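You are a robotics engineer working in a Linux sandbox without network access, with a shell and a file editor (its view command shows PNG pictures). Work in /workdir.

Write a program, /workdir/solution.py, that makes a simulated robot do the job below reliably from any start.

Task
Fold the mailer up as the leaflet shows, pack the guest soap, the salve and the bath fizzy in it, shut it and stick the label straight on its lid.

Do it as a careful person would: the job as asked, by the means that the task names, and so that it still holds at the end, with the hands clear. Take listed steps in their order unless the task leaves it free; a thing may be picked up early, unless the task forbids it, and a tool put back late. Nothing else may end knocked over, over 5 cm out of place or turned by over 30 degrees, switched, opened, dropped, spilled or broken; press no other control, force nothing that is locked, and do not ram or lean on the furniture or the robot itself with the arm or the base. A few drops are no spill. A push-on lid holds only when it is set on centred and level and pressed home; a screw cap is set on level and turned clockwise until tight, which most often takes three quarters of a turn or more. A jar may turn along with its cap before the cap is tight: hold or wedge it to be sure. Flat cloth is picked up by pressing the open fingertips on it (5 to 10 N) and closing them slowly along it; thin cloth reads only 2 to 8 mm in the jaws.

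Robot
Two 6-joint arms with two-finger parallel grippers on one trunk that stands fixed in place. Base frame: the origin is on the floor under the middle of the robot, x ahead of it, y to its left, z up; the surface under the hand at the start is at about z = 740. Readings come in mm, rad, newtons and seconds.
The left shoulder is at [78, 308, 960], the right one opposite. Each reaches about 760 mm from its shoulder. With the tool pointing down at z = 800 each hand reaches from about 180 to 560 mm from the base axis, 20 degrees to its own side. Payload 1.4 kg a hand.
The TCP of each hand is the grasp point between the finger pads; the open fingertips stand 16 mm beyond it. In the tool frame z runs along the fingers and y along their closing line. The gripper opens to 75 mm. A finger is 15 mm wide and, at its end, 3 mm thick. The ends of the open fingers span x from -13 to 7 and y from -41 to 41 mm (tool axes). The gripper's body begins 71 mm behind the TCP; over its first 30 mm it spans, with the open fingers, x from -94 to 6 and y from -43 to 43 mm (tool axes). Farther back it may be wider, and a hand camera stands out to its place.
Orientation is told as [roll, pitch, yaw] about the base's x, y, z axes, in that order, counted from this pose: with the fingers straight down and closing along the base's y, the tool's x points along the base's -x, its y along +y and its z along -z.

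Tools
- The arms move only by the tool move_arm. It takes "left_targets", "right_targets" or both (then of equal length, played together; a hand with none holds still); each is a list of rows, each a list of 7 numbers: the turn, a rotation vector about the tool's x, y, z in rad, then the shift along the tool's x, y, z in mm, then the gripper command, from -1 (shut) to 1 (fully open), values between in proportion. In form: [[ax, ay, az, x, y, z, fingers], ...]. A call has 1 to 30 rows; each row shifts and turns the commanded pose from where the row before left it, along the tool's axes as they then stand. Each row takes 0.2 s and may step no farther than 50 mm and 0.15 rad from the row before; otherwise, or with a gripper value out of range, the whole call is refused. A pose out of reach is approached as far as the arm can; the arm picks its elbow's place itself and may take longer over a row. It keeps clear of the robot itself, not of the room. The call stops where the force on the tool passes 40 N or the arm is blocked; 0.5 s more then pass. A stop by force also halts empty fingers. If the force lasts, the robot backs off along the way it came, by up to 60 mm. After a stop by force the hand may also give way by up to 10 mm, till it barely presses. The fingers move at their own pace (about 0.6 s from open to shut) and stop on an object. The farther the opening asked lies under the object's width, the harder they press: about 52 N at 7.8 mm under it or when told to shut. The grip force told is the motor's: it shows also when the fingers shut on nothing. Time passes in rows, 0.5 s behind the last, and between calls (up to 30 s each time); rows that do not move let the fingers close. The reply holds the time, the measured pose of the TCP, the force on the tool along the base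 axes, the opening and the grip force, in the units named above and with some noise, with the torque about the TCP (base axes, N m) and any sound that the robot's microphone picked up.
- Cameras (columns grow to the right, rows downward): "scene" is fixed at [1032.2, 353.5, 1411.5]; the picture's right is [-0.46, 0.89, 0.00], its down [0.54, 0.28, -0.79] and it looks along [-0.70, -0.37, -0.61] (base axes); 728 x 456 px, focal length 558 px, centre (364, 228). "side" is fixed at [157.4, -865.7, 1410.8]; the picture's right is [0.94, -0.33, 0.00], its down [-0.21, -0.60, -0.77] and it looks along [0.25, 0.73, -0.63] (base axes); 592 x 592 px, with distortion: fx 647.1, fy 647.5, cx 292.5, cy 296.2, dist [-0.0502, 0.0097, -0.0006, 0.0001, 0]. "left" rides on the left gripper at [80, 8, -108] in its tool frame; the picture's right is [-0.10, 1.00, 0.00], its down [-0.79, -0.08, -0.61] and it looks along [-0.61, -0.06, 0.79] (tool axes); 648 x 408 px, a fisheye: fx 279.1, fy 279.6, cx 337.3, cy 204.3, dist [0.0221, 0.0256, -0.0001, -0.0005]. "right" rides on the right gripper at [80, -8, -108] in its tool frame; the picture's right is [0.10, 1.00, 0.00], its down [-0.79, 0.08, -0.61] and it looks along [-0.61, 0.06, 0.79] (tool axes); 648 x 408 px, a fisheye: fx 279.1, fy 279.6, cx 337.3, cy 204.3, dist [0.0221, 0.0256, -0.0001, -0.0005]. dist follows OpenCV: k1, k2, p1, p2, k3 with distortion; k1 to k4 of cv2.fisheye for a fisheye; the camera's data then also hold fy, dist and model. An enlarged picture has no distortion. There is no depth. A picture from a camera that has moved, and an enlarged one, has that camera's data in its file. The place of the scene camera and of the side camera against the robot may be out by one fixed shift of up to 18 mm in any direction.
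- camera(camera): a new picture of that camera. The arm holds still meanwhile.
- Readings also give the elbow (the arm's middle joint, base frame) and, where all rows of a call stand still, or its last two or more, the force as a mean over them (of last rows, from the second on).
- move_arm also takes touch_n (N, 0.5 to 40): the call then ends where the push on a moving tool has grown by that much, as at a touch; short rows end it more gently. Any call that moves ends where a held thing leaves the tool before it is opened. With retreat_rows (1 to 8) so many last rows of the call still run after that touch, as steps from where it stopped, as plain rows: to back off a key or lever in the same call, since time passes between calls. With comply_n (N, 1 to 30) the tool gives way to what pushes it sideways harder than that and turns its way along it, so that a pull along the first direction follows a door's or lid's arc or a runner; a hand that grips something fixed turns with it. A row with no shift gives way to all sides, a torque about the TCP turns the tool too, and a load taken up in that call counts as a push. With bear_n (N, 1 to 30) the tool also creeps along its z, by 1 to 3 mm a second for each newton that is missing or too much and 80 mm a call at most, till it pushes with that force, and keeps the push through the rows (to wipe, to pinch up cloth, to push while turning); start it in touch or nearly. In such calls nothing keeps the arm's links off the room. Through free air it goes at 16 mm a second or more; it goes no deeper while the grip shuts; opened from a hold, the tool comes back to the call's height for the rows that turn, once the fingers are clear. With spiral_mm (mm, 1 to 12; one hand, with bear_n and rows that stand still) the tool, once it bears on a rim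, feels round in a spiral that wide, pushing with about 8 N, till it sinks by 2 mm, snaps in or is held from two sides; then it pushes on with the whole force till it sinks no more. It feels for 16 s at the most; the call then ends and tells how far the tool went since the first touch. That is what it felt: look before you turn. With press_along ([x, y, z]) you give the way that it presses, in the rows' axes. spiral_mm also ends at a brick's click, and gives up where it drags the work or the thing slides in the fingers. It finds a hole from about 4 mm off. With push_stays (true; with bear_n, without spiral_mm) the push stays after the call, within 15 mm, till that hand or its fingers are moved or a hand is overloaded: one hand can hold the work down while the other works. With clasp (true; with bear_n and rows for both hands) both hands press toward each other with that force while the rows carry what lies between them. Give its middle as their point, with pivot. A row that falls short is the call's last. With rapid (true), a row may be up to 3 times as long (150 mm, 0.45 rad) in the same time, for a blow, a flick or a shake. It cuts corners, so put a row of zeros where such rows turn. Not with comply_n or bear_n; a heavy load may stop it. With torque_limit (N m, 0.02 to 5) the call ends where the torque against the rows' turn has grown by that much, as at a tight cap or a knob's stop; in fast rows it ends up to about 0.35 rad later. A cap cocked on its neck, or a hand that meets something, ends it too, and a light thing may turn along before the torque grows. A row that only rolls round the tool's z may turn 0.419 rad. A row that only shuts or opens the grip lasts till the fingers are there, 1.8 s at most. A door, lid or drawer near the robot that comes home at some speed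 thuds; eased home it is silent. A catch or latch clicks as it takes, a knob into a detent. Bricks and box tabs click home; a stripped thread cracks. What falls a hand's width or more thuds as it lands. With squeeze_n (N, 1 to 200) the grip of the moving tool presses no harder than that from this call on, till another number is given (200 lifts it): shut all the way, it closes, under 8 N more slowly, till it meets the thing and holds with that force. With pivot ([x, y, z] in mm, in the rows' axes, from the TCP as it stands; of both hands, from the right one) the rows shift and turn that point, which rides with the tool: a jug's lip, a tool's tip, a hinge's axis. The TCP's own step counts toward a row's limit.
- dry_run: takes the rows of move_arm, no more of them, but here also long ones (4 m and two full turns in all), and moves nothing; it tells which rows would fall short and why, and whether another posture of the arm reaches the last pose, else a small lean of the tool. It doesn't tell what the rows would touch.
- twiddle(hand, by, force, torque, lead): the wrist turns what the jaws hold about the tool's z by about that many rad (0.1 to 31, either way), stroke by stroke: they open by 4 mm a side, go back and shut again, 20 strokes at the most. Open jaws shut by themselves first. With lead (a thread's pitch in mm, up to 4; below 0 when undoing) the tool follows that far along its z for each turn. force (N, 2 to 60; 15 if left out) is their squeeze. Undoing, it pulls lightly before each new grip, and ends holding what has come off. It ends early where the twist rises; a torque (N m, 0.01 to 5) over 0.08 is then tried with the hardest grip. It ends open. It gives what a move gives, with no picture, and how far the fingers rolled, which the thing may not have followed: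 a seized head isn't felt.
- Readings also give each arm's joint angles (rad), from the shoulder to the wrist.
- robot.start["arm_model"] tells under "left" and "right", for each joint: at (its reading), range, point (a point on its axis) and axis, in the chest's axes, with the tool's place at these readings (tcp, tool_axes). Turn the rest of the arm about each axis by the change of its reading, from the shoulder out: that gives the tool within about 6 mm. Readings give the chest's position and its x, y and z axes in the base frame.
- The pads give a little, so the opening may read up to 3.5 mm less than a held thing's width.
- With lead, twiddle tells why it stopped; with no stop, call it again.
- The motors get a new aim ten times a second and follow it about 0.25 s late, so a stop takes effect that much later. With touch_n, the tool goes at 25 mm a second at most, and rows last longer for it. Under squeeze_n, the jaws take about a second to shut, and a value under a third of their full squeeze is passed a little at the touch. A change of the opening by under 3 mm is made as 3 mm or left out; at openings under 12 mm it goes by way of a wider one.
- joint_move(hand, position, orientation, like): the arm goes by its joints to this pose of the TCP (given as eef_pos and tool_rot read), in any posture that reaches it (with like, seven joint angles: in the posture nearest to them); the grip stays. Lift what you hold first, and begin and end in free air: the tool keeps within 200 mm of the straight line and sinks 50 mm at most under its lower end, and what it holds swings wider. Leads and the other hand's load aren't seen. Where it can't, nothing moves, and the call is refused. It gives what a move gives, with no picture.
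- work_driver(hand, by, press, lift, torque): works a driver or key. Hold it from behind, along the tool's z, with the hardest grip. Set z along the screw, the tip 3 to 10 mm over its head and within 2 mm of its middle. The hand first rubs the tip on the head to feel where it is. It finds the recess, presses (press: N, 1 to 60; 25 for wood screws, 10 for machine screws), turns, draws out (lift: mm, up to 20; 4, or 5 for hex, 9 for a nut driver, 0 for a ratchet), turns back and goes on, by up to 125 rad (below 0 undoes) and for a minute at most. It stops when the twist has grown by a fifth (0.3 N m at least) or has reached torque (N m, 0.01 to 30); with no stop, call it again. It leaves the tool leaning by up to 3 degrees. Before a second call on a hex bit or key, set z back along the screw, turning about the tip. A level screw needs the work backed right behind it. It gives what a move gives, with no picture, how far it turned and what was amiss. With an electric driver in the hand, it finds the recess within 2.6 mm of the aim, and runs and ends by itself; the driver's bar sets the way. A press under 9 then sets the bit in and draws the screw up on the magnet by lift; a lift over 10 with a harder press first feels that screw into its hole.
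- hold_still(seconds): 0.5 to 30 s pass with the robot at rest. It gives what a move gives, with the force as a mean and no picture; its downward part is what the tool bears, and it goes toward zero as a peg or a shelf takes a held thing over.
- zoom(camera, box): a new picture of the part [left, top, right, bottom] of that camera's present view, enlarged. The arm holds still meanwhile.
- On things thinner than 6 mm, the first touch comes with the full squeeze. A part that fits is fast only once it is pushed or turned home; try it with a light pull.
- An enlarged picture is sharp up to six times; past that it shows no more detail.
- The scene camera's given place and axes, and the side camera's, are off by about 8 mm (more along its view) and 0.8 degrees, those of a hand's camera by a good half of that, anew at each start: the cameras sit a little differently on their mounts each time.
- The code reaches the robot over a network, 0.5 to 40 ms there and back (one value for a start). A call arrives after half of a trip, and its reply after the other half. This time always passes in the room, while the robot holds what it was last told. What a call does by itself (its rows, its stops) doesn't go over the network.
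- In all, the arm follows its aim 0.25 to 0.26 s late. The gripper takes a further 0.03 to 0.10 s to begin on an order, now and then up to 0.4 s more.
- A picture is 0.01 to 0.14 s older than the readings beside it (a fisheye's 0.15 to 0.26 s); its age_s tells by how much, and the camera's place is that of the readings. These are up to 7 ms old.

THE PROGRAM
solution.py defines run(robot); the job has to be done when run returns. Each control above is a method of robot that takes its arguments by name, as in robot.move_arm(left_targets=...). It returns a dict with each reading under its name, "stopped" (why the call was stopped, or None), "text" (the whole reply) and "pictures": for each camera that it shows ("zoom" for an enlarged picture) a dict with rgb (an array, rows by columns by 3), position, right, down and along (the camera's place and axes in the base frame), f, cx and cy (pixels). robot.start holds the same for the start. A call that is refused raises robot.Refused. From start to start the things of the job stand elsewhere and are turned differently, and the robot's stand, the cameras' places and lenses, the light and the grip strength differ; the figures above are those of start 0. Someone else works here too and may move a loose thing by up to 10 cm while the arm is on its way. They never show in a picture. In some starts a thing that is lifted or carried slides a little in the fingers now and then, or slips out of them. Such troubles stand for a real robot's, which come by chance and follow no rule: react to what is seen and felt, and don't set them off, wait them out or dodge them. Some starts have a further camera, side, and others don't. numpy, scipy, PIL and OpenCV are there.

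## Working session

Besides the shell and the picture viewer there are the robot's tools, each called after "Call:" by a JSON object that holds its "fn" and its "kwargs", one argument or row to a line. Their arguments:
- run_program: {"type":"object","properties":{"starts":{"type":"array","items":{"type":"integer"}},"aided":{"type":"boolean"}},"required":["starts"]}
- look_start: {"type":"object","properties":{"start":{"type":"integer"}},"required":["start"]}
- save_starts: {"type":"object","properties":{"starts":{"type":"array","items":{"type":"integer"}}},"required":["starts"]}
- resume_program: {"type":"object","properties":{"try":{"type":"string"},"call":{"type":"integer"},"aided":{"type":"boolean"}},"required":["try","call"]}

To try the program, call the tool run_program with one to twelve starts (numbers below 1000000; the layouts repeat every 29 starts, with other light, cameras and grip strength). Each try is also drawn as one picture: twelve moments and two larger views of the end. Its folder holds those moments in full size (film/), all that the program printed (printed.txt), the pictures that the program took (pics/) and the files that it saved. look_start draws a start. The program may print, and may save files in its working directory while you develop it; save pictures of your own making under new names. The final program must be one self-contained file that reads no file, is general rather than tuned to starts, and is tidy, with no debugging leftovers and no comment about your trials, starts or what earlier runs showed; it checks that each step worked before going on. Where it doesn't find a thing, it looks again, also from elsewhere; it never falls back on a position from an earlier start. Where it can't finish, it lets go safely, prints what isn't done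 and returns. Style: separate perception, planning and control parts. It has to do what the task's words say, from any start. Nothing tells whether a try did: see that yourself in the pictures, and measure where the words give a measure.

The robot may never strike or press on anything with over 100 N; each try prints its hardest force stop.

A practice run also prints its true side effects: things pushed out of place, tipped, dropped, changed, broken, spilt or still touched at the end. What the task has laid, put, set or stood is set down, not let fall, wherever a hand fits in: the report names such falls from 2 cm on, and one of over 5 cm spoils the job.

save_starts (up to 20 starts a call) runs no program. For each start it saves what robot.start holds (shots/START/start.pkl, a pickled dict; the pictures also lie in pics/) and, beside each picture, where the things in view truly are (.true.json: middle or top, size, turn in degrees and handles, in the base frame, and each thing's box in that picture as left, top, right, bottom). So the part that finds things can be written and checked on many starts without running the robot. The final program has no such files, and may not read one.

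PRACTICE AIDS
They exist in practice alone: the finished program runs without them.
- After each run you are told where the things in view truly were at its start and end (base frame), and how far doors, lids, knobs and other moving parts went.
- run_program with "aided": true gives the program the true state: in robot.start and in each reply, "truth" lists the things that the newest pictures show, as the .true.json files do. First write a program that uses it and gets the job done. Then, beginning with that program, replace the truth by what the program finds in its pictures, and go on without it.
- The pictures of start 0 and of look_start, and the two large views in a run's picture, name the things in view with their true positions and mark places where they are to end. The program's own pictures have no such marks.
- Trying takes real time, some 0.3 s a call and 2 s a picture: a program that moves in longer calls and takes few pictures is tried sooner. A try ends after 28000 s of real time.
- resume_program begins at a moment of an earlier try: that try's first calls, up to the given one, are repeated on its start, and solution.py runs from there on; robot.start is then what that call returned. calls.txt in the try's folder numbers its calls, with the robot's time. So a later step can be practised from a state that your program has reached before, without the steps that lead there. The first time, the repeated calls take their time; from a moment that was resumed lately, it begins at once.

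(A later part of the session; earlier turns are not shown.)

View /workdir/tmp/m.png

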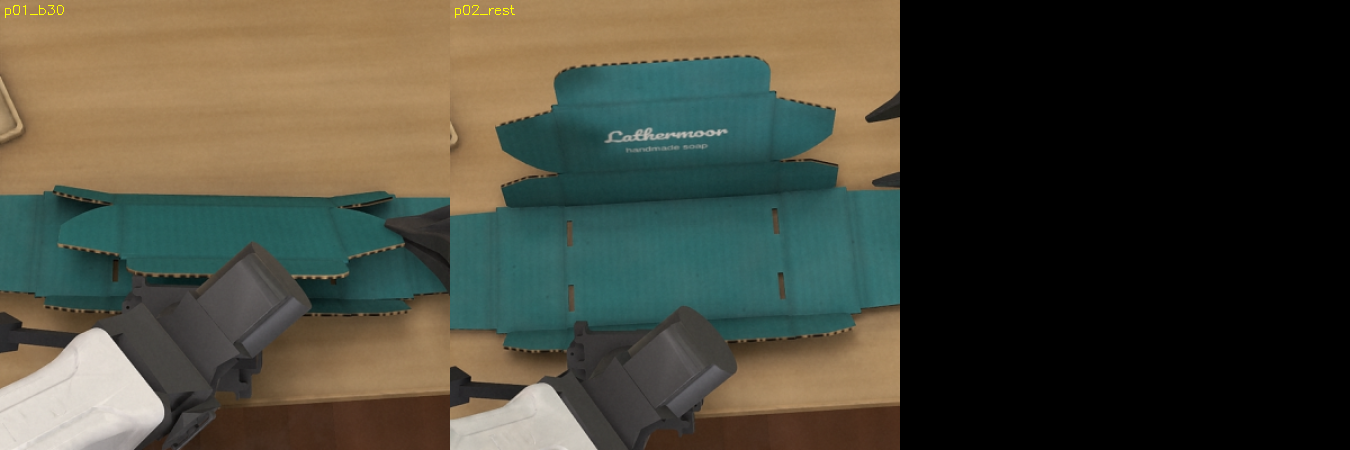

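```bash
cd /workdir && python3 - <<'EOF'
import re
s=open('src/45_folds.py').read()
new='''def pressing_ear(wall, ear, lean, opening, newtons=0.0):
    """The outer finger's pad lies on the corner of the back ear."""
    frame = panel_frames({"back": wall, "right back ear": ear})["right back ear"]
    step = Waypoint(apply(frame, (147, 96, 0)), -90, (-lean, -30), opening, newtons * np.array([-0.3, -0.6, -0.8]),
                    finger=RIGHTWARD)
    return step.but(pose=step.pose @ pose((11, 0, 24)))


def draw_back_wall(wall):
    """The pad pushes the back ear in and draws the wall up by it, till both ears' ends are between the fingers."""
    around = pressing_ear(wall, 45, 12, 58)
    return [around.but(back=50), around, pressing_ear(wall, 62, 12, 52), pressing_ear(wall + 3, 78, 12, 40, 1),
            pressing_ear(84, 82, 12, 32, 2), pressing_ear(90, 88, 12, 26, 2.5), pressing_ear(95, 94, 12, 20, 2.5)]


def pinch_ears(wall):
    return [pressing_ear(wall, 92, 6, 14, 2), pressing_ear(wall, 91, 0, 0, 1)]


def inner_wall('''
s=s.replace('def inner_wall(',new,1)
open('src/45_folds.py','w').write(s)
EOF
python3 build.py
cat > tmp/d11.py <<'EOF'
import sys; sys.path.insert(0,'/workdir')
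from des import *
import lib
rest=float(sys.argv[1]); mu=float(sys.argv[2]); y=float(sys.argv[3])
holding_front.__defaults__=(42,0.,66,14)
job=scene((385,y,-90),(538,y-404,-72),740,mu=(mu,.5,.5),k=2e-3,angles={'back':rest,'front':50,'right front ear':86,'right back ear':55}); watch(job); G=on_table(385,y,-90)
job.take_front_wall('left',G); job.observe(); job.tips='R'; job.views=((-90,8),(0,8),(-90,80)); job.at=(70,0,60); job.span=150
job.play('right',draw_back_wall(rest)+pinch_ears(91),'d',1,(1,4,6,-1)); print(job.rig.gap('right'))
job.leave_front_wall('left'); job.mark('alone'); job.sim.save(2)
EOF
python3 tmp/d11.py 70 2 -22| tail -14; python3 tmp/d11.py 66 1.3 -160| tail -14
```

```text
  3 t15 [387.9, -22.2, -89.9] front=86 back=72 rfe=86 rbe=77 | Rfin0/right back ear 1.1
   ! {'LIMnear Lj5~Rj5': 0, 'Lj5/Rj5': np.float64(1.4)} go_both<go return self.go_both({hand: stroke}, speed, **optio [[38, 33, 117, 13, 117, 34]]
  4 t16 [387.8, -22.1, -90.0] front=86 back=82 rfe=86 rbe=80 | Rfin0/right back ear 1.4
   ! {'Lj5/Rj5': np.float64(3.8), 'LIMnear Lj5~Rj5': 0} go_both<go return self.go_both({hand: stroke}, speed, **optio [[39, 33, 118, 13, 117, 35]]
  5 t16 [387.6, -22.0, -90.1] front=85 back=80 rfe=86 rbe=83 | Rfin0/right back ear 5.7
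   ! {'Lj5/Rj5': np.float64(9.3), 'LIMnear Lj5~Rj5': 0} go_both<go return self.go_both({hand: stroke}, speed, **optio [[40, 34, 118, 12, 117, 35]]
  6 t17 [387.1, -21.7, -90.3] front=85 back=77 rfe=89 rbe=88 | Rfin0/right back ear 3, Rfin1/right back ear 2.6, Rfin1/right front ear 0.6
   ! {'Lj5/Rj5': np.float64(3.3), 'LIMnear Lj5~Rj5': 3} go_both<go return self.go_both({hand: stroke}, speed, **optio [[37, 30, 123, 6, 111, 32]]
  7 t17 [384.7, -21.8, -90.6] front=86 back=81 rfe=92 rbe=91 | Rfin1/right back ear 1.8, Rfin1/right front ear 0.8
   ! {'LIMnear Lj5~Rj5': 24} go_both<go return self.go_both({hand: stroke}, speed, **optio [[33, 27, 128, 0, 105, 30]]
  8 t18 [384.6, -22.1, -90.5] front=86 back=81 rfe=89 rbe=89 | Rfin1/right front ear 16.6, Rfin1/right back ear 12.1, Rfin0/right front ear 17.9, Rfin0/right back ear 14.3
d t18 [384.6, -22.1, -90.5] front=86 back=81 rfe=89 rbe=89 |  
3.2
alone t19 [383.5, -21.7, -90.2] front=86 back=81 rfe=89 rbe=89 | Rfin1/right front ear 4, Rfin1/right back ear 0.8, Rfin0/right back ear 14.7 r[95.4  5.1 12.2] g3.2
   ! {'LIMnear Lj5~Rj4': 9} go_both<go return self.go_both({hand: stroke}, speed, **optio [[16, 22, 133, -2, 109, 11]]
  3 t15 [387.9, -160.8, -90.0] front=86 back=68 rfe=86 rbe=76 | Rfin0/right back ear 1.1
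   ! {'LIMnear Lj5~Rj4': 9} go_both<go return self.go_both({hand: stroke}, speed, **optio [[17, 22, 137, -5, 109, 12]]
  4 t16 [387.9, -160.7, -90.0] front=86 back=78 rfe=86 rbe=81 | Rfin0/right back ear 2.1
   ! {'LIMnear Lj5~Rj5': 12} go_both<go return self.go_both({hand: stroke}, speed, **optio [[17, 23, 138, -6, 109, 13]]
  5 t16 [388.0, -160.7, -90.1] front=86 back=81 rfe=90 rbe=87 | Rfin0/right back ear 1.6, Rfin1/right front ear 0.7
   ! {'LIMnear Lj5~Rj5': 9} go_both<go return self.go_both({hand: stroke}, speed, **optio [[18, 23, 139, -7, 109, 13]]
  6 t17 [388.0, -160.7, -90.1] front=86 back=79 rfe=98 rbe=92 | Rfin1/right front ear 4.1, Rfin0/right back ear 3.4
   ! {'LIMnear Lj5~Rj5': 22} go_both<go return self.go_both({hand: stroke}, speed, **optio [[14, 21, 140, -8, 102, 11]]
  7 t17 [388.0, -160.7, -90.1] front=86 back=78 rfe=96 rbe=91 | Rfin1/right front ear 2.1, Rfin0/right back ear 10.4, Rfin1/right back ear 7.3
  8 t18 [388.1, -160.0, -90.1] front=86 back=78 rfe=89 rbe=89 | Rfin1/right front ear 15.1, Rfin0/right back ear 15.8, Rfin1/right back ear 8.7, Rfin0/right front ear 16.8
d t18 [388.1, -160.0, -90.1] front=86 back=78 rfe=89 rbe=89 |  
3.1
alone t19 [387.7, -160.2, -89.8] front=86 back=78 rfe=89 rbe=89 | Rfin0/right front ear 20, Rfin0/right back ear 11.7, Rfin1/right front ear 5.4 r[95.2  5.3 12.7] g3.1
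```

View /workdir/tmp/m.png

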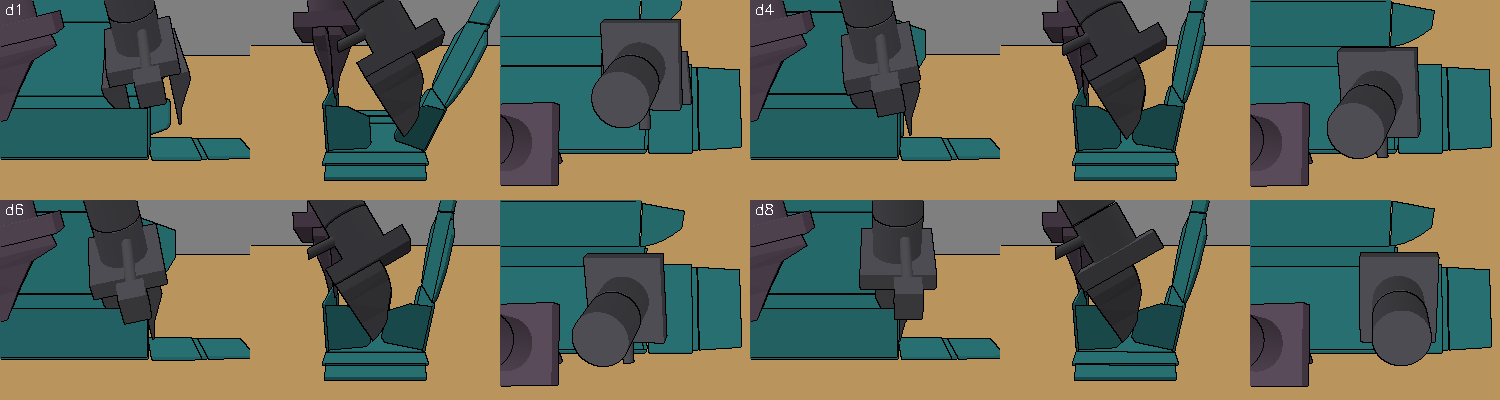

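```bash
cd /workdir && python3 - <<'EOF'
s=open('src/45_folds.py').read()
a=s.index('def pressing_ear'); b=s.index('def inner_wall(')
s=s[:a]+'''def around_ears(x, y, z, lean, opening, newtons=0.0):
    return Waypoint((x, y, z), -90, (-lean, -30), opening, newtons * np.array([-0.3, -0.6, -0.8]), finger=RIGHTWARD)


def draw_back_wall(wall):
    """The outer pad pushes the back ear in and draws the wall up by it, till both ears are between the fingers."""
    def on_corner(ear, opening):
        frame = panel_frames({"back": wall, "right back ear": ear})["right back ear"]
        return around_ears(*apply(frame, (147, 96, 0)) + (3, 7, -16), 12, opening)

    first, last = on_corner(76, 42), around_ears(98, 7, 10, 12, 20, 2.5)
    return [on_corner(42, 58).but(back=50), on_corner(42, 58), on_corner(62, 52)] + [
        last.but(pose=blend(first.pose, last.pose, share), opening=42 - 22 * share, force=share * last.force)
        for share in np.linspace(0, 1, 5)]


def pinch_ears(ease):
    """The wall is let back by so many degrees, and the fingers shut."""
    y, z = 7 + 0.7 * ease, 10 + 0.9 * ease
    return [around_ears(98, y, z, 12, 20, 1.5), around_ears(98, y, z, 5, 9, 1.5), around_ears(95, y, z, 0, 0)]


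'''+s[b:]
s=s.replace("def holding_front(angle, radius=36.0, opening=0.0, x=50.0, slant=28.0)","def holding_front(angle, radius=36.0, opening=0.0, x=60.0, slant=34.0)")
open('src/45_folds.py','w').write(s)
EOF
python3 build.py
sed -i '/__defaults__/d; s/pinch_ears(91)/pinch_ears(3)/' tmp/d11.py
python3 tmp/d11.py 70 2 -22| tail -16; python3 tmp/d11.py 66 1.3 -160| tail -16
```

```text
above t5 [385.0, -22.0, -90.0] front=50 back=69 rfe=86 rbe=55 | 
pinched t7 [386.3, -24.0, -89.7] front=65 back=69 rfe=86 rbe=55 | Lfin1/front 7.6
stood t8 [388.3, -25.9, -90.4] front=92 back=68 rfe=86 rbe=55 | Lfin1/front 18.6
  1 t13 [387.9, -25.8, -90.9] front=86 back=68 rfe=86 rbe=55 | Lfin1/front 16.3
  2 t14 [387.9, -25.7, -91.0] front=86 back=68 rfe=86 rbe=62 | 
  3 t14 [387.8, -25.7, -91.0] front=86 back=69 rfe=86 rbe=74 | Rfin0/right back ear 0.5
  4 t15 [387.9, -25.6, -91.0] front=86 back=76 rfe=86 rbe=77 | Rfin0/right back ear 1.7
  5 t16 [388.3, -25.3, -90.9] front=86 back=84 rfe=86 rbe=80 | Rfin0/right back ear 2.5
  6 t17 [388.7, -24.9, -90.9] front=86 back=91 rfe=87 rbe=84 | Rfin0/right back ear 4.8, Rfin1/right front ear 1.8
  7 t17 [388.4, -24.3, -90.8] front=87 back=89 rfe=91 rbe=88 | Rfin0/right back ear 3.8, Rfin1/right front ear 3.2
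  8 t18 [388.4, -24.2, -90.8] front=87 back=89 rfe=92 rbe=88 | Rfin1/right front ear 2.6, Rfin0/right back ear 2.7
  9 t18 [388.3, -24.0, -90.8] front=87 back=88 rfe=89 rbe=87 | Rfin1/right front ear 2.8, Rfin0/right back ear 7.6
  10 t19 [388.3, -23.9, -90.8] front=87 back=87 rfe=89 rbe=89 | Rfin1/right front ear 11.6, Rfin0/right back ear 19.2, Rfin0/right front ear 7.8
d t19 [388.3, -23.9, -90.8] front=87 back=87 rfe=89 rbe=89 |  
3.3
alone t20 [388.3, -23.9, -90.7] front=86 back=87 rfe=89 rbe=89 | Rfin0/right front ear 7.9, Rfin0/right back ear 14.3, Rfin1/right front ear 3.1 r[94.1  8.4 12. ] g3.3
above t5 [385.0, -160.0, -90.0] front=50 back=65 rfe=86 rbe=55 | 
pinched t8 [385.6, -160.9, -89.5] front=65 back=64 rfe=86 rbe=55 | Lfin1/front 9.4
stood t9 [387.9, -164.7, -90.2] front=92 back=64 rfe=86 rbe=55 | Lfin1/front 14.7
  1 t14 [387.5, -164.5, -90.6] front=86 back=63 rfe=86 rbe=55 | Lfin1/front 13.3
  2 t15 [387.5, -164.5, -90.6] front=86 back=64 rfe=86 rbe=62 | 
  3 t15 [387.5, -164.4, -90.6] front=86 back=64 rfe=86 rbe=75 | Rfin0/right back ear 0.6
  4 t16 [387.6, -164.3, -90.6] front=86 back=72 rfe=86 rbe=76 | Rfin0/right back ear 3.1
  5 t16 [387.6, -164.2, -90.6] front=86 back=74 rfe=86 rbe=82 | Rfin0/right back ear 3.2
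  6 t17 [387.6, -164.0, -90.6] front=86 back=76 rfe=88 rbe=88 | Rfin0/right back ear 3.4, Rfin1/right front ear 0.4
  7 t18 [387.0, -162.5, -90.7] front=87 back=76 rfe=95 rbe=91 | Rfin0/right back ear 5.7, Rfin1/right back ear 5.7, Rfin1/right front ear 3.1
  8 t18 [386.9, -162.4, -90.7] front=87 back=76 rfe=95 rbe=91 | Rfin1/right front ear 1.5, Rfin1/right back ear 1.6
  9 t19 [386.9, -162.3, -90.7] front=87 back=75 rfe=90 rbe=88 | Rfin1/right back ear 2, Rfin1/right front ear 0.4
  10 t19 [386.8, -162.7, -90.6] front=87 back=75 rfe=89 rbe=89 | Rfin1/right front ear 13.1, Rfin1/right back ear 14.1, Rfin0/right front ear 8.3, Rfin0/right back ear 21.5
d t19 [386.8, -162.7, -90.6] front=87 back=75 rfe=89 rbe=89 |  
3.1
alone t21 [386.1, -162.6, -90.3] front=53 back=74 rfe=87 rbe=89 | Rfin0/right front ear 2.8, Rfin1/right front ear 6.6, Rfin0/right back ear 24.7, Rfin2/right front ear 5.5 r[94.   8.2 11.7] g3.1
```

```bash
cd /workdir && cat > exp/e36.py <<'EOF'
def run(robot):
    job=self=begin(robot); rig=job.rig
    PEEK.update(['ears','d3','d7','alone'])
    rig.wait(5)
    old=on_table(385,-22,-90); self.rebase(old)
    start, end = plan_overswing(self.room, "right", self.box)
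    slack=(80,0,end[2])
    self.go_both({"right": swing_lid(end, slack, effort=0), "left": [anchor_front_wall().but(force=np.zeros(3))]}); job.mark('back')
    job.observe()
    self.go('left',[self.here('left').but(opening=12),holding_front(62,opening=12)]+2*[holding_front(62)]); job.mark('regrip')
    held=self.here('right').but(opening=50); job.go('right',[held,held.but(back=45)]); 
    self.go('left',[holding_front(100).but((0,0,3)),holding_front(90).but((0,0,0))]); job.observe('back','front'); job.mark('stood'); checkpoint(job,'stood')
    push,leave=fold_front_ear(); self.do('right',push); rig.wait(5); job.mark('fe'); self.go('right',leave,80)
    job.observe('back')
    push,leave=fold_back_ear(self.angles['back']); self.do('right',push[:-2]); job.mark('be'); self.go('right',push[-4:3:-1]+[push[4].but((30,0,20)),push[0]],80)
    job.observe('back'); job.mark('ears'); checkpoint(job,'ears')
    st=draw_back_wall(self.angles['back']); self.do('right',st[:2])
    for i in range(2,len(st)): self.go('right',st[i:i+1],30); job.mark(f'd{i}')
    checkpoint(job,'drawn')
    for i,w in enumerate(pinch_ears(max(0,self.angles['back']-87))): self.go('right',[w],30); job.mark(f'p{i}')
    self.leave_front_wall('left'); FRESH[0]=True; job.mark('alone'); checkpoint(job,'alone')
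EOF
python3 build.py exp/e36.py runs/055_start3/ck_swing.pkl; cat runs/049_start3/solution.py | tail -12
```

```text
resume at call 116
            def err(a):
                fr=panel_frames(job.angles|{w:a}); return sum(np.linalg.norm(apply(B@fr[n],[*(PANELS[n].outline.min(0)+PANELS[n].outline.max(0))/2,1.5])-T[n]['centre'])**2 for n in ears)
            job.angles[w]=float(min(np.arange(0,140),key=err))
FRESH=[True]
def true_observe(job,*names):
    FRESH[0]=True; truth_of(job); b=tbox(job); job.rebase(on_table(b[0]+BOXOFF[0],b[1]+BOXOFF[1],b[3])); say('observe',b,{n:job.angles.get(n) for n in names})
Job.observe=true_observe
def run(robot):
    job=begin(robot); rig=job.rig; job.last={}; job.angles={}; true_room(job,(538,-426,-72),(576,303,112),715,250); job.observe()
    PEEK.update(['down','meet','pressed','let go'])
    job.fold_walls(on_table(385,-22,-90)); checkpoint(job,'caught')
    job.overfold_back_wall(158); checkpoint(job,'pressed')
```

Call:
{"fn": "resume_program", "kwargs": {
  "try": "055_start3",
  "call": 116,
  "aided": true
}}

```text
start 3: the program crashed; ended at 177 s after 3 calls; force stops 0; side effects: wj mailer front is still touched; wj mailer right dust is still touched; picture: runs/056_start3/film.png
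truly, at the start (base frame, mm): mailer middle [417.0, -44.0, 741.0], turned -102.0 degrees; guest soap middle [525.0, 282.0, 757.0], turned 115.0 degrees; mailer inside top [420.0, -45.0, 743.0], turned -102.0 degrees; salve middle [602.0, 278.0, 756.0], turned 107.0 degrees; bath fizzy middle [620.0, 357.0, 756.0], turned -68.0 degrees; label middle [502.0, -438.0, 815.0], turned -72.0 degrees; body wash bottle middle [249.0, 667.0, 1155.0], turned 3.0 degrees; body wash bottle middle [368.0, 668.0, 1155.0], turned -3.0 degrees; body lotion bottle middle [249.0, 666.0, 842.0], turned 0.0 degrees; body wash bottle middle [309.0, 713.0, 1155.0], turned -1.0 degrees; body lotion bottle middle [132.0, 661.0, 842.0], turned 1.0 degrees; body lotion bottle middle [367.0, 664.0, 842.0], turned 1.0 degrees; body lotion bottle middle [310.0, 706.0, 842.0], turned 7.0 degrees; body wash bottle middle [426.0, 713.0, 1155.0], turned 7.0 degrees; body wash bottle middle [485.0, 672.0, 1155.0], turned 0.0 degrees; body lotion bottle middle [74.0, 706.0, 842.0], turned 5.0 degrees
truly, at the end (base frame, mm): mailer middle [383.0, -7.0, 750.0], turned -91.0 degrees; guest soap middle [525.0, 282.0, 757.0], turned 115.0 degrees; mailer inside top [387.0, -7.0, 751.0], turned -91.0 degrees; salve middle [602.0, 278.0, 756.0], turned 107.0 degrees; bath fizzy middle [620.0, 357.0, 756.0], turned -68.0 degrees; label middle [502.0, -438.0, 815.0], turned -72.0 degrees; mailer right lid wing middle [462.0, -109.0, 866.0], turned to -1.2 degrees (shut 90.0, open 0.0); mailer left front ear middle [315.0, 115.0, 768.0], turned to 0.4 degrees (shut 90.0, open 0.0); mailer front wall middle [313.0, -4.0, 776.0], turned to 59.3 degrees (shut 90.0, open 0.0); mailer right back ear middle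 [445.0, -126.0, 782.0], turned to 0.1 degrees (shut 90.0, open 0.0); mailer left outer wall middle [385.0, 121.0, 743.0], turned to 2.3 degrees (shut 90.0, open 0.0); mailer left wall top middle [385.0, 153.0, 743.0], turned to 0.6 degrees (shut 90.0, open 0.0); mailer right outer wall middle [382.0, -134.0, 757.0], turned to 0.1 degrees (shut 90.0, open 0.0); mailer right wall top middle [382.0, -166.0, 759.0], turned to -0.0 degrees (shut 90.0, open 0.0); mailer lid middle [462.0, -1.0, 859.0], turned to 3.2 degrees (shut 90.0, open 0.0); mailer right inner wall middle [381.0, -198.0, 761.0], turned to -0.0 degrees (shut 90.0, open 0.0)
truly, parts that move: mailer right lid wing turns from 90 (shut) to 0 (open) degrees: 24.9 at the start, -2.2 to 26.6 on the way, -1.2 at the end; mailer left front ear turns from 90 (shut) to 0 (open) degrees: 0.4 at the start, 0.3 to 0.4 on the way, 0.4 at the end; mailer front wall turns from 90 (shut) to 0 (open) degrees: 44.8 at the start, 44.8 to 60.3 on the way, 59.3 at the end; mailer right back ear turns from 90 (shut) to 0 (open) degrees: 0.1 at the start, 0.1 to 0.1 on the way, 0.1 at the end; mailer left outer wall turns from 90 (shut) to 0 (open) degrees: 0.7 at the start, 0.7 to 2.3 on the way, 2.3 at the end; mailer lid turns from 90 (shut) to 0 (open) degrees: 4.4 at the start, 3 to 6.1 on the way, 3.2 at the end; mailer left wall top turns from 90 (shut) to 0 (open) degrees: -0 at the start, -0 to 0.6 on the way, 0.6 at the end; mailer right outer wall turns from 90 (shut) to 0 (open) degrees: 0.2 at the start, 0.1 to 0.2 on the way, 0.1 at the end
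Traceback (most recent call last):
  File "solution.py", line 1405, in run
    job.observe()
    ^^^^^^^^^^^
AttributeError: 'Job' object has no attribute 'observe'
```

```bash
cd /workdir && ./last.sh 4 450 >/dev/null
```

```text
(no output)
```

View /workdir/tmp/m.png

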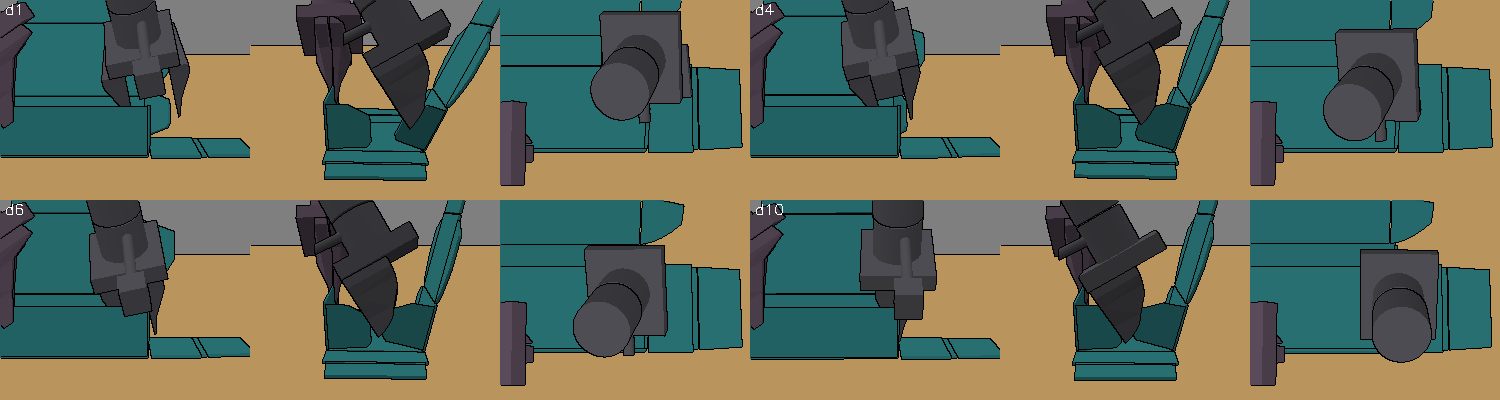

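```bash
cd /workdir && echo "Job.observe=true_observe" >> exp/dev.py && sed -i 's#^ls \$D/p#rm -f tmp/m.png; ls $D/p#' last.sh && python3 build.py exp/e36.py runs/055_start3/ck_swing.pkl
```

```text
resume at call 116
```

Call:
{"fn": "resume_program", "kwargs": {
  "try": "055_start3",
  "call": 116,
  "aided": true
}}

```text
start 3: the program ran to its end; ended at 236 s after 38 calls; force stops 0; side effects: wj mailer right front ear is still touched; picture: runs/057_start3/film.png
truly, at the start (base frame, mm): mailer middle [417.0, -44.0, 741.0], turned -102.0 degrees; guest soap middle [525.0, 282.0, 757.0], turned 115.0 degrees; mailer inside top [420.0, -45.0, 743.0], turned -102.0 degrees; salve middle [602.0, 278.0, 756.0], turned 107.0 degrees; bath fizzy middle [620.0, 357.0, 756.0], turned -68.0 degrees; label middle [502.0, -438.0, 815.0], turned -72.0 degrees; body wash bottle middle [249.0, 667.0, 1155.0], turned 3.0 degrees; body wash bottle middle [368.0, 668.0, 1155.0], turned -3.0 degrees; body lotion bottle middle [249.0, 666.0, 842.0], turned 0.0 degrees; body wash bottle middle [309.0, 713.0, 1155.0], turned -1.0 degrees; body lotion bottle middle [132.0, 661.0, 842.0], turned 1.0 degrees; body lotion bottle middle [367.0, 664.0, 842.0], turned 1.0 degrees; body lotion bottle middle [310.0, 706.0, 842.0], turned 7.0 degrees; body wash bottle middle [426.0, 713.0, 1155.0], turned 7.0 degrees; body wash bottle middle [485.0, 672.0, 1155.0], turned 0.0 degrees; body lotion bottle middle [74.0, 706.0, 842.0], turned 5.0 degrees
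truly, at the end (base frame, mm): mailer middle [386.0, 5.0, 743.0], turned -90.0 degrees; guest soap middle [525.0, 282.0, 757.0], turned 115.0 degrees; mailer inside top [390.0, 5.0, 744.0], turned -90.0 degrees; salve middle [602.0, 278.0, 756.0], turned 107.0 degrees; bath fizzy middle [620.0, 357.0, 756.0], turned -68.0 degrees; label middle [502.0, -438.0, 815.0], turned -72.0 degrees; mailer right front ear middle [353.0, -91.0, 772.0], turned to 88.4 degrees (shut 90.0, open 0.0); mailer right outer wall middle [385.0, -123.0, 743.0], turned to 0.7 degrees (shut 90.0, open 0.0); mailer right back ear middle [436.0, -108.0, 774.0], turned to 45.4 degrees (shut 90.0, open 0.0); mailer left front ear middle [329.0, 125.0, 771.0], turned to 0.0 degrees (shut 90.0, open 0.0); mailer right wall top middle [385.0, -155.0, 743.0], turned to -0.0 degrees (shut 90.0, open 0.0); mailer right inner wall middle [385.0, -187.0, 744.0], turned to -0.0 degrees (shut 90.0, open 0.0); mailer front wall middle [329.0, 5.0, 772.0], turned to 87.6 degrees (shut 90.0, open 0.0); mailer left outer wall middle [386.0, 132.0, 743.0], turned to 0.5 degrees (shut 90.0, open 0.0); mailer back wall middle [453.0, 5.0, 769.0], turned to 69.3 degrees (shut 90.0, open 0.0); mailer left wall top middle [386.0, 165.0, 743.0], turned to 0.6 degrees (shut 90.0, open 0.0)
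truly, parts that move: mailer right lid wing turns from 90 (shut) to 0 (open) degrees: -1.9 at the start, -2.2 to 6.3 on the way, 6.3 at the end; mailer left front ear turns from 90 (shut) to 0 (open) degrees: 0.3 at the start, 0 to 0.5 on the way, 0 at the end; mailer front wall turns from 90 (shut) to 0 (open) degrees: 60.3 at the start, 56.8 to 88 on the way, 87.6 at the end; mailer right back ear turns from 90 (shut) to 0 (open) degrees: 0.1 at the start, 0.1 to 94.3 on the way, 45.4 at the end; mailer right front ear turns from 90 (shut) to 0 (open) degrees: 0 at the start, 0 to 154.4 on the way, 88.4 at the end; mailer right outer wall turns from 90 (shut) to 0 (open) degrees: 0.1 at the start, 0.1 to 0.9 on the way, 0.7 at the end; mailer right wall top turns from 90 (shut) to 0 (open) degrees: -0 at the start, -0 to -0 on the way, -0 at the end; mailer left lid wing turns from 90 (shut) to 0 (open) degrees: 0.1 at the start, 0.1 to 0.1 on the way, 0.1 at the end
```

```bash
cd /workdir && ./last.sh 4 450
```

```text
runs/057_start3 11:59
back t176 #119 L[-74.2 -75.7  36.5] F[-1. -0. -2.] g2.5 R[105.9  77.1 121.1] F[-3. -7.  1.] g2.0 | rf=-1 front=59 lo=2 lt=1 lid=3 | box [383.  -6. 749. -91.   4.]
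observe [383.  -6. 749. -91.   4.] {}
regrip t184 #121 L[-57.1 -70.9  35.1] F[3. 1. 0.] g2.8 R[119.5  82.  121.3] F[-1. -6.  1.] g2.0 | rf=-2 front=57 lo=2 lt=1 lid=3 | box [385.  -5. 751. -91.   4.]
observe [389.  -3. 747. -92.   3.] {'back': 69.9, 'front': 86.0}
stood t188 #124 L[-53.3 -58.7  38.2] F[ 2.  5. -2.] g2.8 R[163.5  82.4 137.5] F[0. 1. 1.] g50.4 | front=86 rf=6 lo=2 lt=1 back=70 | box [389.  -3. 747. -92.   3.]
CHECKPOINT stood call 125
fe t203 #128 L[-55.3 -56.7  37.7] F[ 0.  4. -0.] g2.8 R[ 69.6 -31.3  29.5] F[ 3. -3.  1.] g0.0 | rfe=154 front=85 lo=1 lt=1 back=69 | box [393.   2. 745. -91.   2.]
observe [393.   2. 745. -91.   2.] {'back': 69.3}
be t213 #132 L[-50.9 -61.9  37.6] F[ 1.  4. -1.] g2.8 R[97.2 32.7 33.8] F[ 1.  4. -4.] g0.0 | rbe=94 rfe=90 front=86 lo=1 rf=6 back=70 | box [390.   1. 745. -91.   2.]
observe [390.   1. 745. -91.   2.] {'back': 67.0}
ears t216 #134 L[-51.9 -58.9  37.6] F[ 1.  3. -0.] g2.8 R[172.9  90.   75.5] F[-2. -9.  0.] g0.0 | front=86 rf=6 rbe=46 lo=1 lt=1 | box [390.   1. 745. -91.   2.]
CHECKPOINT ears call 136
d2 t224 #139 L[-51.9 -58.8  37.6] F[ 0.  2. -1.] g2.8 R[99.4 38.2 32. ] F[ 2.  0. -3.] g52.1 | rbe=58 rfe=90 front=86 lo=1 rf=6 back=70 | box [391.   1. 745. -91.   2.]
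d3 t224 #140 L[-52.1 -58.7  37.6] F[ 0.  3. -2.] g2.8 R[92.4 32.8 35.6] F[ 4. -2. -1.] g42.0 | rbe=72 rfe=90 front=86 lo=1 rf=6 back=69 | box [391.   2. 744. -91.   2.]
d4 t225 #142 L[-52.1 -58.7  37.6] F[ 0.  3. -0.] g2.8 R[92.5 25.3 30.5] F[-1.  1.  2.] g36.4 | rbe=76 rfe=90 front=86 lo=1 rf=6 back=73 | box [391.   2. 744. -91.   2.]
d5 t227 #143 L[-52.1 -58.7  37.6] F[ 1.  3. -1.] g2.8 R[91.9 17.9 22.5] F[ 2. -2.  2.] g30.5 | rfe=90 rbe=81 front=86 lo=1 back=74 rf=6 | box [391.   2. 744. -91.   2.]
d6 t228 #144 L[-52.1 -58.7  37.6] F[ 1.  3. -1.] g2.8 R[88.7 10.  13.2] F[0. 1. 1.] g24.4 | rfe=93 rbe=46 front=86 lo=1 back=71 lt=1 | box [391.   2. 744. -91.   2.]
d7 t230 #145 L[-52.2 -58.1  37.6] F[ 1.  3. -2.] g2.8 R[86.9  8.7 10.2] F[-1.  0.  8.] g20.2 | rfe=103 ro=1 rbe=46 front=86 lo=1 back=71 lt=1 | box [392.   3. 744. -91.   1.]
CHECKPOINT drawn call 147
p0 t232 #148 L[-52.2 -58.1  37.6] F[ 1.  3. -2.] g2.8 R[87.8  9.6 10.3] F[ 4. -4.  8.] g20.2 | rfe=103 ro=1 rbe=46 front=86 lo=1 back=71 lt=1 | box [392.   3. 744. -91.   1.]
p1 t233 #149 L[-56.5 -61.3  35.3] F[-1.  0. -1.] g2.8 R[94.5  8.5  8.9] F[-3.  3. -1.] g8.4 | rfe=86 ro=1 rbe=46 front=88 lo=1 lt=1 back=70 | box [387.   7. 743. -91.   1.]
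p2 t233 #150 L[-55.5 -61.8  35.7] F[ 0.  0. -2.] g2.8 R[92.3  9.4 10. ] F[-5.  3.  1.] g2.0 | rfe=89 ro=1 rbe=46 front=88 back=69 lt=1 | box [387.   5. 743. -91.   1.]
alone t235 #152 L[-75.4 -66.2  68.5] F[ 2.  2. -3.] g44.2 R[92.9  9.3  9.9] F[-3.  4.  0.] g2.0 | rfe=88 ro=1 rbe=45 front=88 back=69 lt=1 | box [386.   5. 743. -90.   1.]
CHECKPOINT alone call 154
```

View /workdir/tmp/m.png

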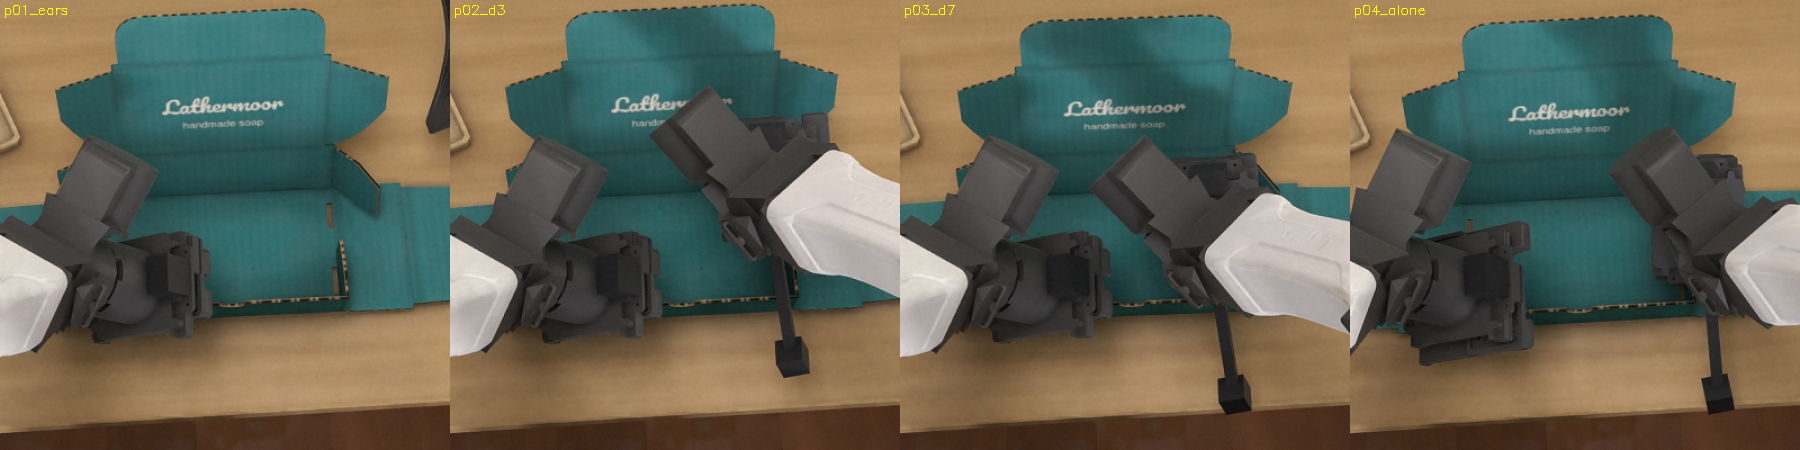

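```bash
cd /workdir && cat > exp/e37.py <<'EOF'
def run(robot):
    job=self=begin(robot); rig=job.rig
    def at(wall,ear,gap,up,lean=12):
        c=apply(panel_frames({"back": wall, "right back ear": ear})["right back ear"],(147,96,0))+(0,0,5.5)
        w=around_ears(*c,lean,gap,(wall-70)/10); return w.but(pose=w.pose@pose((0,0,up)))
    def st(tag):
        a=tangles(job); say(tag,tipat(job,'right'),a.get('back'),a.get('right back ear'))
    for up in (7,16):
        self.do('right',[at(70,38,58,up).but(back=30),at(70,38,58,up),at(70,62,52,up),at(70,85,42,up)]); rig.look('side'); rig.wait(); st(f'up{up}')
        close(job,f'u{up}','right',(99,22,60),30)
        for w in (74,78,83,88):
            self.go('right',[at(w,85,42,up)],30); st(w)
        for i in range(3): rig.wait(1); st('wait')
        self.go('right',[at(70,85,42,up),at(70,62,52,up),at(70,38,58,up),at(70,38,58,up).but(back=30)])
EOF
python3 build.py exp/e37.py runs/057_start3/ck_ears.pkl
```

```text
resume at call 136
```

Call:
{"fn": "resume_program", "kwargs": {
  "try": "057_start3",
  "call": 136,
  "aided": true
}}

```text
start 3: the program ran to its end; ended at 250 s after 26 calls; force stops 0; side effects: wj mailer front is still touched; picture: runs/058_start3/film.png
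truly, at the start (base frame, mm): mailer middle [417.0, -44.0, 741.0], turned -102.0 degrees; guest soap middle [525.0, 282.0, 757.0], turned 115.0 degrees; mailer inside top [420.0, -45.0, 743.0], turned -102.0 degrees; salve middle [602.0, 278.0, 756.0], turned 107.0 degrees; bath fizzy middle [620.0, 357.0, 756.0], turned -68.0 degrees; label middle [502.0, -438.0, 815.0], turned -72.0 degrees; body wash bottle middle [249.0, 667.0, 1155.0], turned 3.0 degrees; body wash bottle middle [368.0, 668.0, 1155.0], turned -3.0 degrees; body lotion bottle middle [249.0, 666.0, 842.0], turned 0.0 degrees; body wash bottle middle [309.0, 713.0, 1155.0], turned -1.0 degrees; body lotion bottle middle [132.0, 661.0, 842.0], turned 1.0 degrees; body lotion bottle middle [367.0, 664.0, 842.0], turned 1.0 degrees; body lotion bottle middle [310.0, 706.0, 842.0], turned 7.0 degrees; body wash bottle middle [426.0, 713.0, 1155.0], turned 7.0 degrees; body wash bottle middle [485.0, 672.0, 1155.0], turned 0.0 degrees; body lotion bottle middle [74.0, 706.0, 842.0], turned 5.0 degrees
truly, at the end (base frame, mm): mailer middle [391.0, 2.0, 744.0], turned -91.0 degrees; guest soap middle [525.0, 282.0, 757.0], turned 115.0 degrees; mailer inside top [395.0, 2.0, 745.0], turned -91.0 degrees; salve middle [602.0, 278.0, 756.0], turned 107.0 degrees; bath fizzy middle [620.0, 357.0, 756.0], turned -68.0 degrees; label middle [502.0, -438.0, 815.0], turned -72.0 degrees; mailer right back ear middle [445.0, -113.0, 773.0], turned to 35.4 degrees (shut 90.0, open 0.0); mailer left front ear middle [335.0, 123.0, 774.0], turned to 0.0 degrees (shut 90.0, open 0.0); mailer right front ear middle [358.0, -93.0, 775.0], turned to 89.6 degrees (shut 90.0, open 0.0); mailer front wall middle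 [333.0, 3.0, 775.0], turned to 85.5 degrees (shut 90.0, open 0.0); mailer right outer wall middle [390.0, -125.0, 744.0], turned to 0.4 degrees (shut 90.0, open 0.0); mailer right wall top middle [390.0, -158.0, 744.0], turned to -0.0 degrees (shut 90.0, open 0.0); mailer right lid wing middle [491.0, -107.0, 846.0], turned to 6.3 degrees (shut 90.0, open 0.0); mailer left outer wall middle [392.0, 130.0, 744.0], turned to 0.9 degrees (shut 90.0, open 0.0); mailer right inner wall middle [389.0, -189.0, 745.0], turned to -0.0 degrees (shut 90.0, open 0.0); mailer left wall top middle [392.0, 162.0, 745.0], turned to 0.6 degrees (shut 90.0, open 0.0)
truly, parts that move: mailer right lid wing turns from 90 (shut) to 0 (open) degrees: -1.9 at the start, -2.2 to 6.3 on the way, 6.3 at the end; mailer left front ear turns from 90 (shut) to 0 (open) degrees: 0.3 at the start, 0 to 0.5 on the way, 0 at the end; mailer front wall turns from 90 (shut) to 0 (open) degrees: 60.3 at the start, 56.8 to 86.1 on the way, 85.5 at the end; mailer right back ear turns from 90 (shut) to 0 (open) degrees: 0.1 at the start, 0.1 to 94.3 on the way, 35.4 at the end; mailer right front ear turns from 90 (shut) to 0 (open) degrees: 0 at the start, 0 to 154.4 on the way, 89.6 at the end; mailer right outer wall turns from 90 (shut) to 0 (open) degrees: 0.1 at the start, 0.1 to 0.4 on the way, 0.4 at the end; mailer right wall top turns from 90 (shut) to 0 (open) degrees: -0 at the start, -0 to -0 on the way, -0 at the end; mailer left lid wing turns from 90 (shut) to 0 (open) degrees: 0.1 at the start, 0.1 to 0.1 on the way, 0.1 at the end
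```

```bash
cd /workdir && ./last.sh 4 450
```

```text
runs/058_start3 12:04
up7 [82.5 25.  51.4] 68.5 45.5
74 [82.  20.2 47.8] 68.5 45.5
78 [82.8 16.4 44.1] 68.5 45.5
83 [83.1 10.5 39.6] 68.5 45.5
88 [81.7  7.1 36.4] 68.5 45.5
wait [81.7  7.1 36.4] 68.5 45.5
wait [81.7  7.1 36.4] 68.5 45.5
wait [81.7  7.1 36.4] 68.5 45.5
up16 [84.4 30.  43.3] 68.0 79.7
74 [86.1 25.1 40.2] 68.3 76.5
78 [86.1 20.9 36.6] 68.3 47.8
83 [84.5 15.7 32.6] 68.3 45.5
88 [83.2 11.2 29.1] 68.3 45.5
wait [83.2 11.2 29.1] 68.3 45.5
wait [83.2 11.2 29.1] 68.3 45.5
wait [83.2 11.2 29.1] 68.3 45.5
```

View /workdir/tmp/m.png

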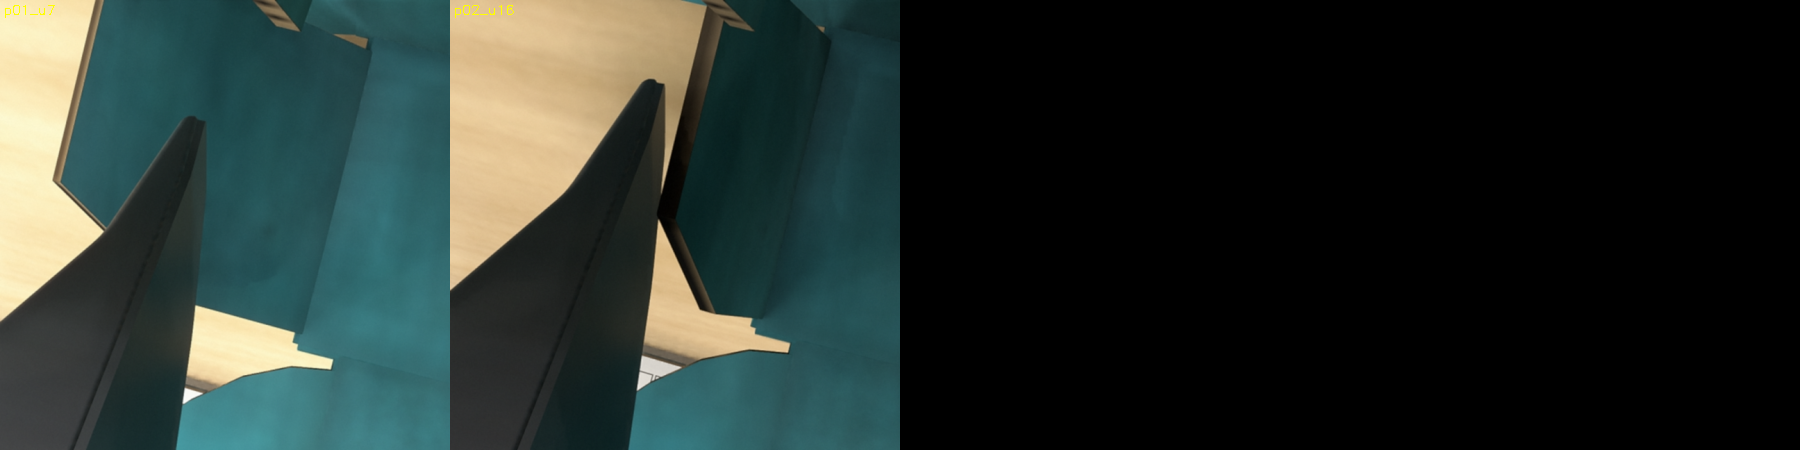

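```bash
cd /workdir && cat > exp/e37.py <<'EOF'
def run(robot):
    job=self=begin(robot); rig=job.rig
    def at(wall,ear,gap,up,dy,lean=12):
        c=apply(panel_frames({"back": wall, "right back ear": ear})["right back ear"],(147,96,0))+(0,dy,5.5)
        w=around_ears(*c,lean,gap,(wall-69)/10); return w.but(pose=w.pose@pose((0,0,up)))
    def st(tag):
        a=tangles(job); say(tag,tipat(job,'right'),a.get('back'),a.get('right back ear'))
    def outline(tag):
        T=rig.tip('right'); g=rig.gap('right')/2; s=np.sign(T[:3,1]@job.box[:3,0])
        v=rig.look('side',apply(T,np.array([-20,s*g,-30])+50*np.r_[np.eye(3),-np.eye(3)])); im=np.ascontiguousarray((255*(v.rgb/255)**.6)[:,:,::-1].astype(np.uint8))
        for p in v.pixels(apply(T,[(x,s*g,-u) for u,x in((82,11),(57,9.5),(29,8),(0,6),(0,-6),(29,-27),(57,-50),(70,-89))])): cv2.circle(im,tuple(int(q) for q in p),2,(0,0,255),-1)
        NP[0]+=1; cv2.imwrite(f'p{NP[0]:02d}_{tag}.png',im)
    self.do('right',[Waypoint((170,-20,40),-90,(-15,-10),58)]); outline('f')
    for up,dy in ((8,10),(18,10),(30,8)):
        A=lambda w,e,g:at(w,e,g,up,dy)
        self.do('right',[A(69,36,58).but(back=30),A(69,36,58),A(69,62,52),A(69,85,42)]); rig.look('side'); rig.wait(); st(f'up{up}')
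        if up==18: outline('g'); rig.look('side')
        for w in (73,77,81,85):
            self.go('right',[A(w,85,42)],30); st(w)
        for i in range(2): rig.wait(1); st('wait')
        self.go('right',[A(69,85,42),A(69,62,52),A(69,36,58),A(69,36,58).but(back=30)])
EOF
python3 build.py exp/e37.py runs/057_start3/ck_ears.pkl
```

```text
resume at call 136
```

Call:
{"fn": "resume_program", "kwargs": {
  "try": "057_start3",
  "call": 136,
  "aided": true
}}

```text
start 3: the program ran to its end; ended at 262 s after 38 calls; force stops 0; side effects: wj mailer front is still touched; picture: runs/059_start3/film.png
truly, at the start (base frame, mm): mailer middle [417.0, -44.0, 741.0], turned -102.0 degrees; guest soap middle [525.0, 282.0, 757.0], turned 115.0 degrees; mailer inside top [420.0, -45.0, 743.0], turned -102.0 degrees; salve middle [602.0, 278.0, 756.0], turned 107.0 degrees; bath fizzy middle [620.0, 357.0, 756.0], turned -68.0 degrees; label middle [502.0, -438.0, 815.0], turned -72.0 degrees; body wash bottle middle [249.0, 667.0, 1155.0], turned 3.0 degrees; body wash bottle middle [368.0, 668.0, 1155.0], turned -3.0 degrees; body lotion bottle middle [249.0, 666.0, 842.0], turned 0.0 degrees; body wash bottle middle [309.0, 713.0, 1155.0], turned -1.0 degrees; body lotion bottle middle [132.0, 661.0, 842.0], turned 1.0 degrees; body lotion bottle middle [367.0, 664.0, 842.0], turned 1.0 degrees; body lotion bottle middle [310.0, 706.0, 842.0], turned 7.0 degrees; body wash bottle middle [426.0, 713.0, 1155.0], turned 7.0 degrees; body wash bottle middle [485.0, 672.0, 1155.0], turned 0.0 degrees; body lotion bottle middle [74.0, 706.0, 842.0], turned 5.0 degrees
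truly, at the end (base frame, mm): mailer middle [392.0, 3.0, 744.0], turned -90.0 degrees; guest soap middle [525.0, 282.0, 757.0], turned 115.0 degrees; mailer inside top [396.0, 3.0, 745.0], turned -90.0 degrees; salve middle [602.0, 278.0, 756.0], turned 107.0 degrees; bath fizzy middle [620.0, 357.0, 756.0], turned -68.0 degrees; label middle [502.0, -438.0, 815.0], turned -72.0 degrees; mailer right back ear middle [448.0, -110.0, 774.0], turned to 45.5 degrees (shut 90.0, open 0.0); mailer left front ear middle [334.0, 123.0, 774.0], turned to 0.0 degrees (shut 90.0, open 0.0); mailer front wall middle [334.0, 3.0, 775.0], turned to 85.3 degrees (shut 90.0, open 0.0); mailer right outer wall middle [391.0, -125.0, 744.0], turned to 0.5 degrees (shut 90.0, open 0.0); mailer right front ear middle [359.0, -92.0, 775.0], turned to 89.6 degrees (shut 90.0, open 0.0); mailer right wall top middle [391.0, -157.0, 744.0], turned to -0.0 degrees (shut 90.0, open 0.0); mailer right lid wing middle [507.0, -106.0, 839.0], turned to 6.3 degrees (shut 90.0, open 0.0); mailer left outer wall middle [392.0, 130.0, 744.0], turned to 0.9 degrees (shut 90.0, open 0.0); mailer right inner wall middle [391.0, -189.0, 745.0], turned to -0.0 degrees (shut 90.0, open 0.0); mailer left wall top middle [392.0, 162.0, 745.0], turned to 0.5 degrees (shut 90.0, open 0.0)
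truly, parts that move: mailer left front ear turns from 90 (shut) to 0 (open) degrees: 0 at the start, 0 to 0 on the way, 0 at the end; mailer front wall turns from 90 (shut) to 0 (open) degrees: 86 at the start, 85.3 to 86 on the way, 85.3 at the end; mailer right lid wing turns from 90 (shut) to 0 (open) degrees: 6.3 at the start, 6.3 to 6.3 on the way, 6.3 at the end; mailer left outer wall turns from 90 (shut) to 0 (open) degrees: 1.2 at the start, 0.9 to 1.2 on the way, 0.9 at the end; mailer right back ear turns from 90 (shut) to 0 (open) degrees: 45.5 at the start, 41.9 to 81.1 on the way, 45.5 at the end; mailer right inner wall turns from 90 (shut) to 0 (open) degrees: -0 at the start, -0 to -0 on the way, -0 at the end; mailer left wall top turns from 90 (shut) to 0 (open) degrees: 0.6 at the start, 0.5 to 0.6 on the way, 0.5 at the end; mailer right wall top turns from 90 (shut) to 0 (open) degrees: -0 at the start, -0 to -0 on the way, -0 at the end
```

```bash
cd /workdir && ./last.sh 2 650
```

```text
runs/059_start3 12:06
up8 [83.5 36.7 51.5] 69.0 79.5
73 [83.5 32.5 49.1] 69.5 80.0
77 [84.1 28.2 45.7] 69.8 79.9
81 [83.4 24.5 42. ] 69.9 81.1
85 [83.2 20.  39.2] 70.0 79.3
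wait [83.2 19.9 39.2] 70.0 79.2
wait [83.2 19.9 39.2] 70.0 79.2
up18 [84.7 42.2 42.9] 59.7 80.2
73 [85.8 37.1 39.6] 62.4 79.4
77 [87.  32.6 36.1] 64.1 77.9
81 [86.7 28.4 33.1] 68.4 78.8
85 [86.  25.8 30.1] 68.5 79.9
wait [86.1 25.8 30. ] 68.5 79.9
wait [86.1 25.8 30. ] 68.5 79.9
up30 [87.1 45.2 32.8] 60.5 78.7
73 [87.3 41.4 30.7] 62.8 79.0
77 [88.9 36.8 27. ] 63.8 77.8
81 [88.  32.5 23.2] 64.4 79.2
85 [87.4 28.8 19.8] 65.0 80.2
wait [87.4 28.8 19.8] 65.0 80.2
wait [87.4 28.8 19.8] 65.0 80.2
```

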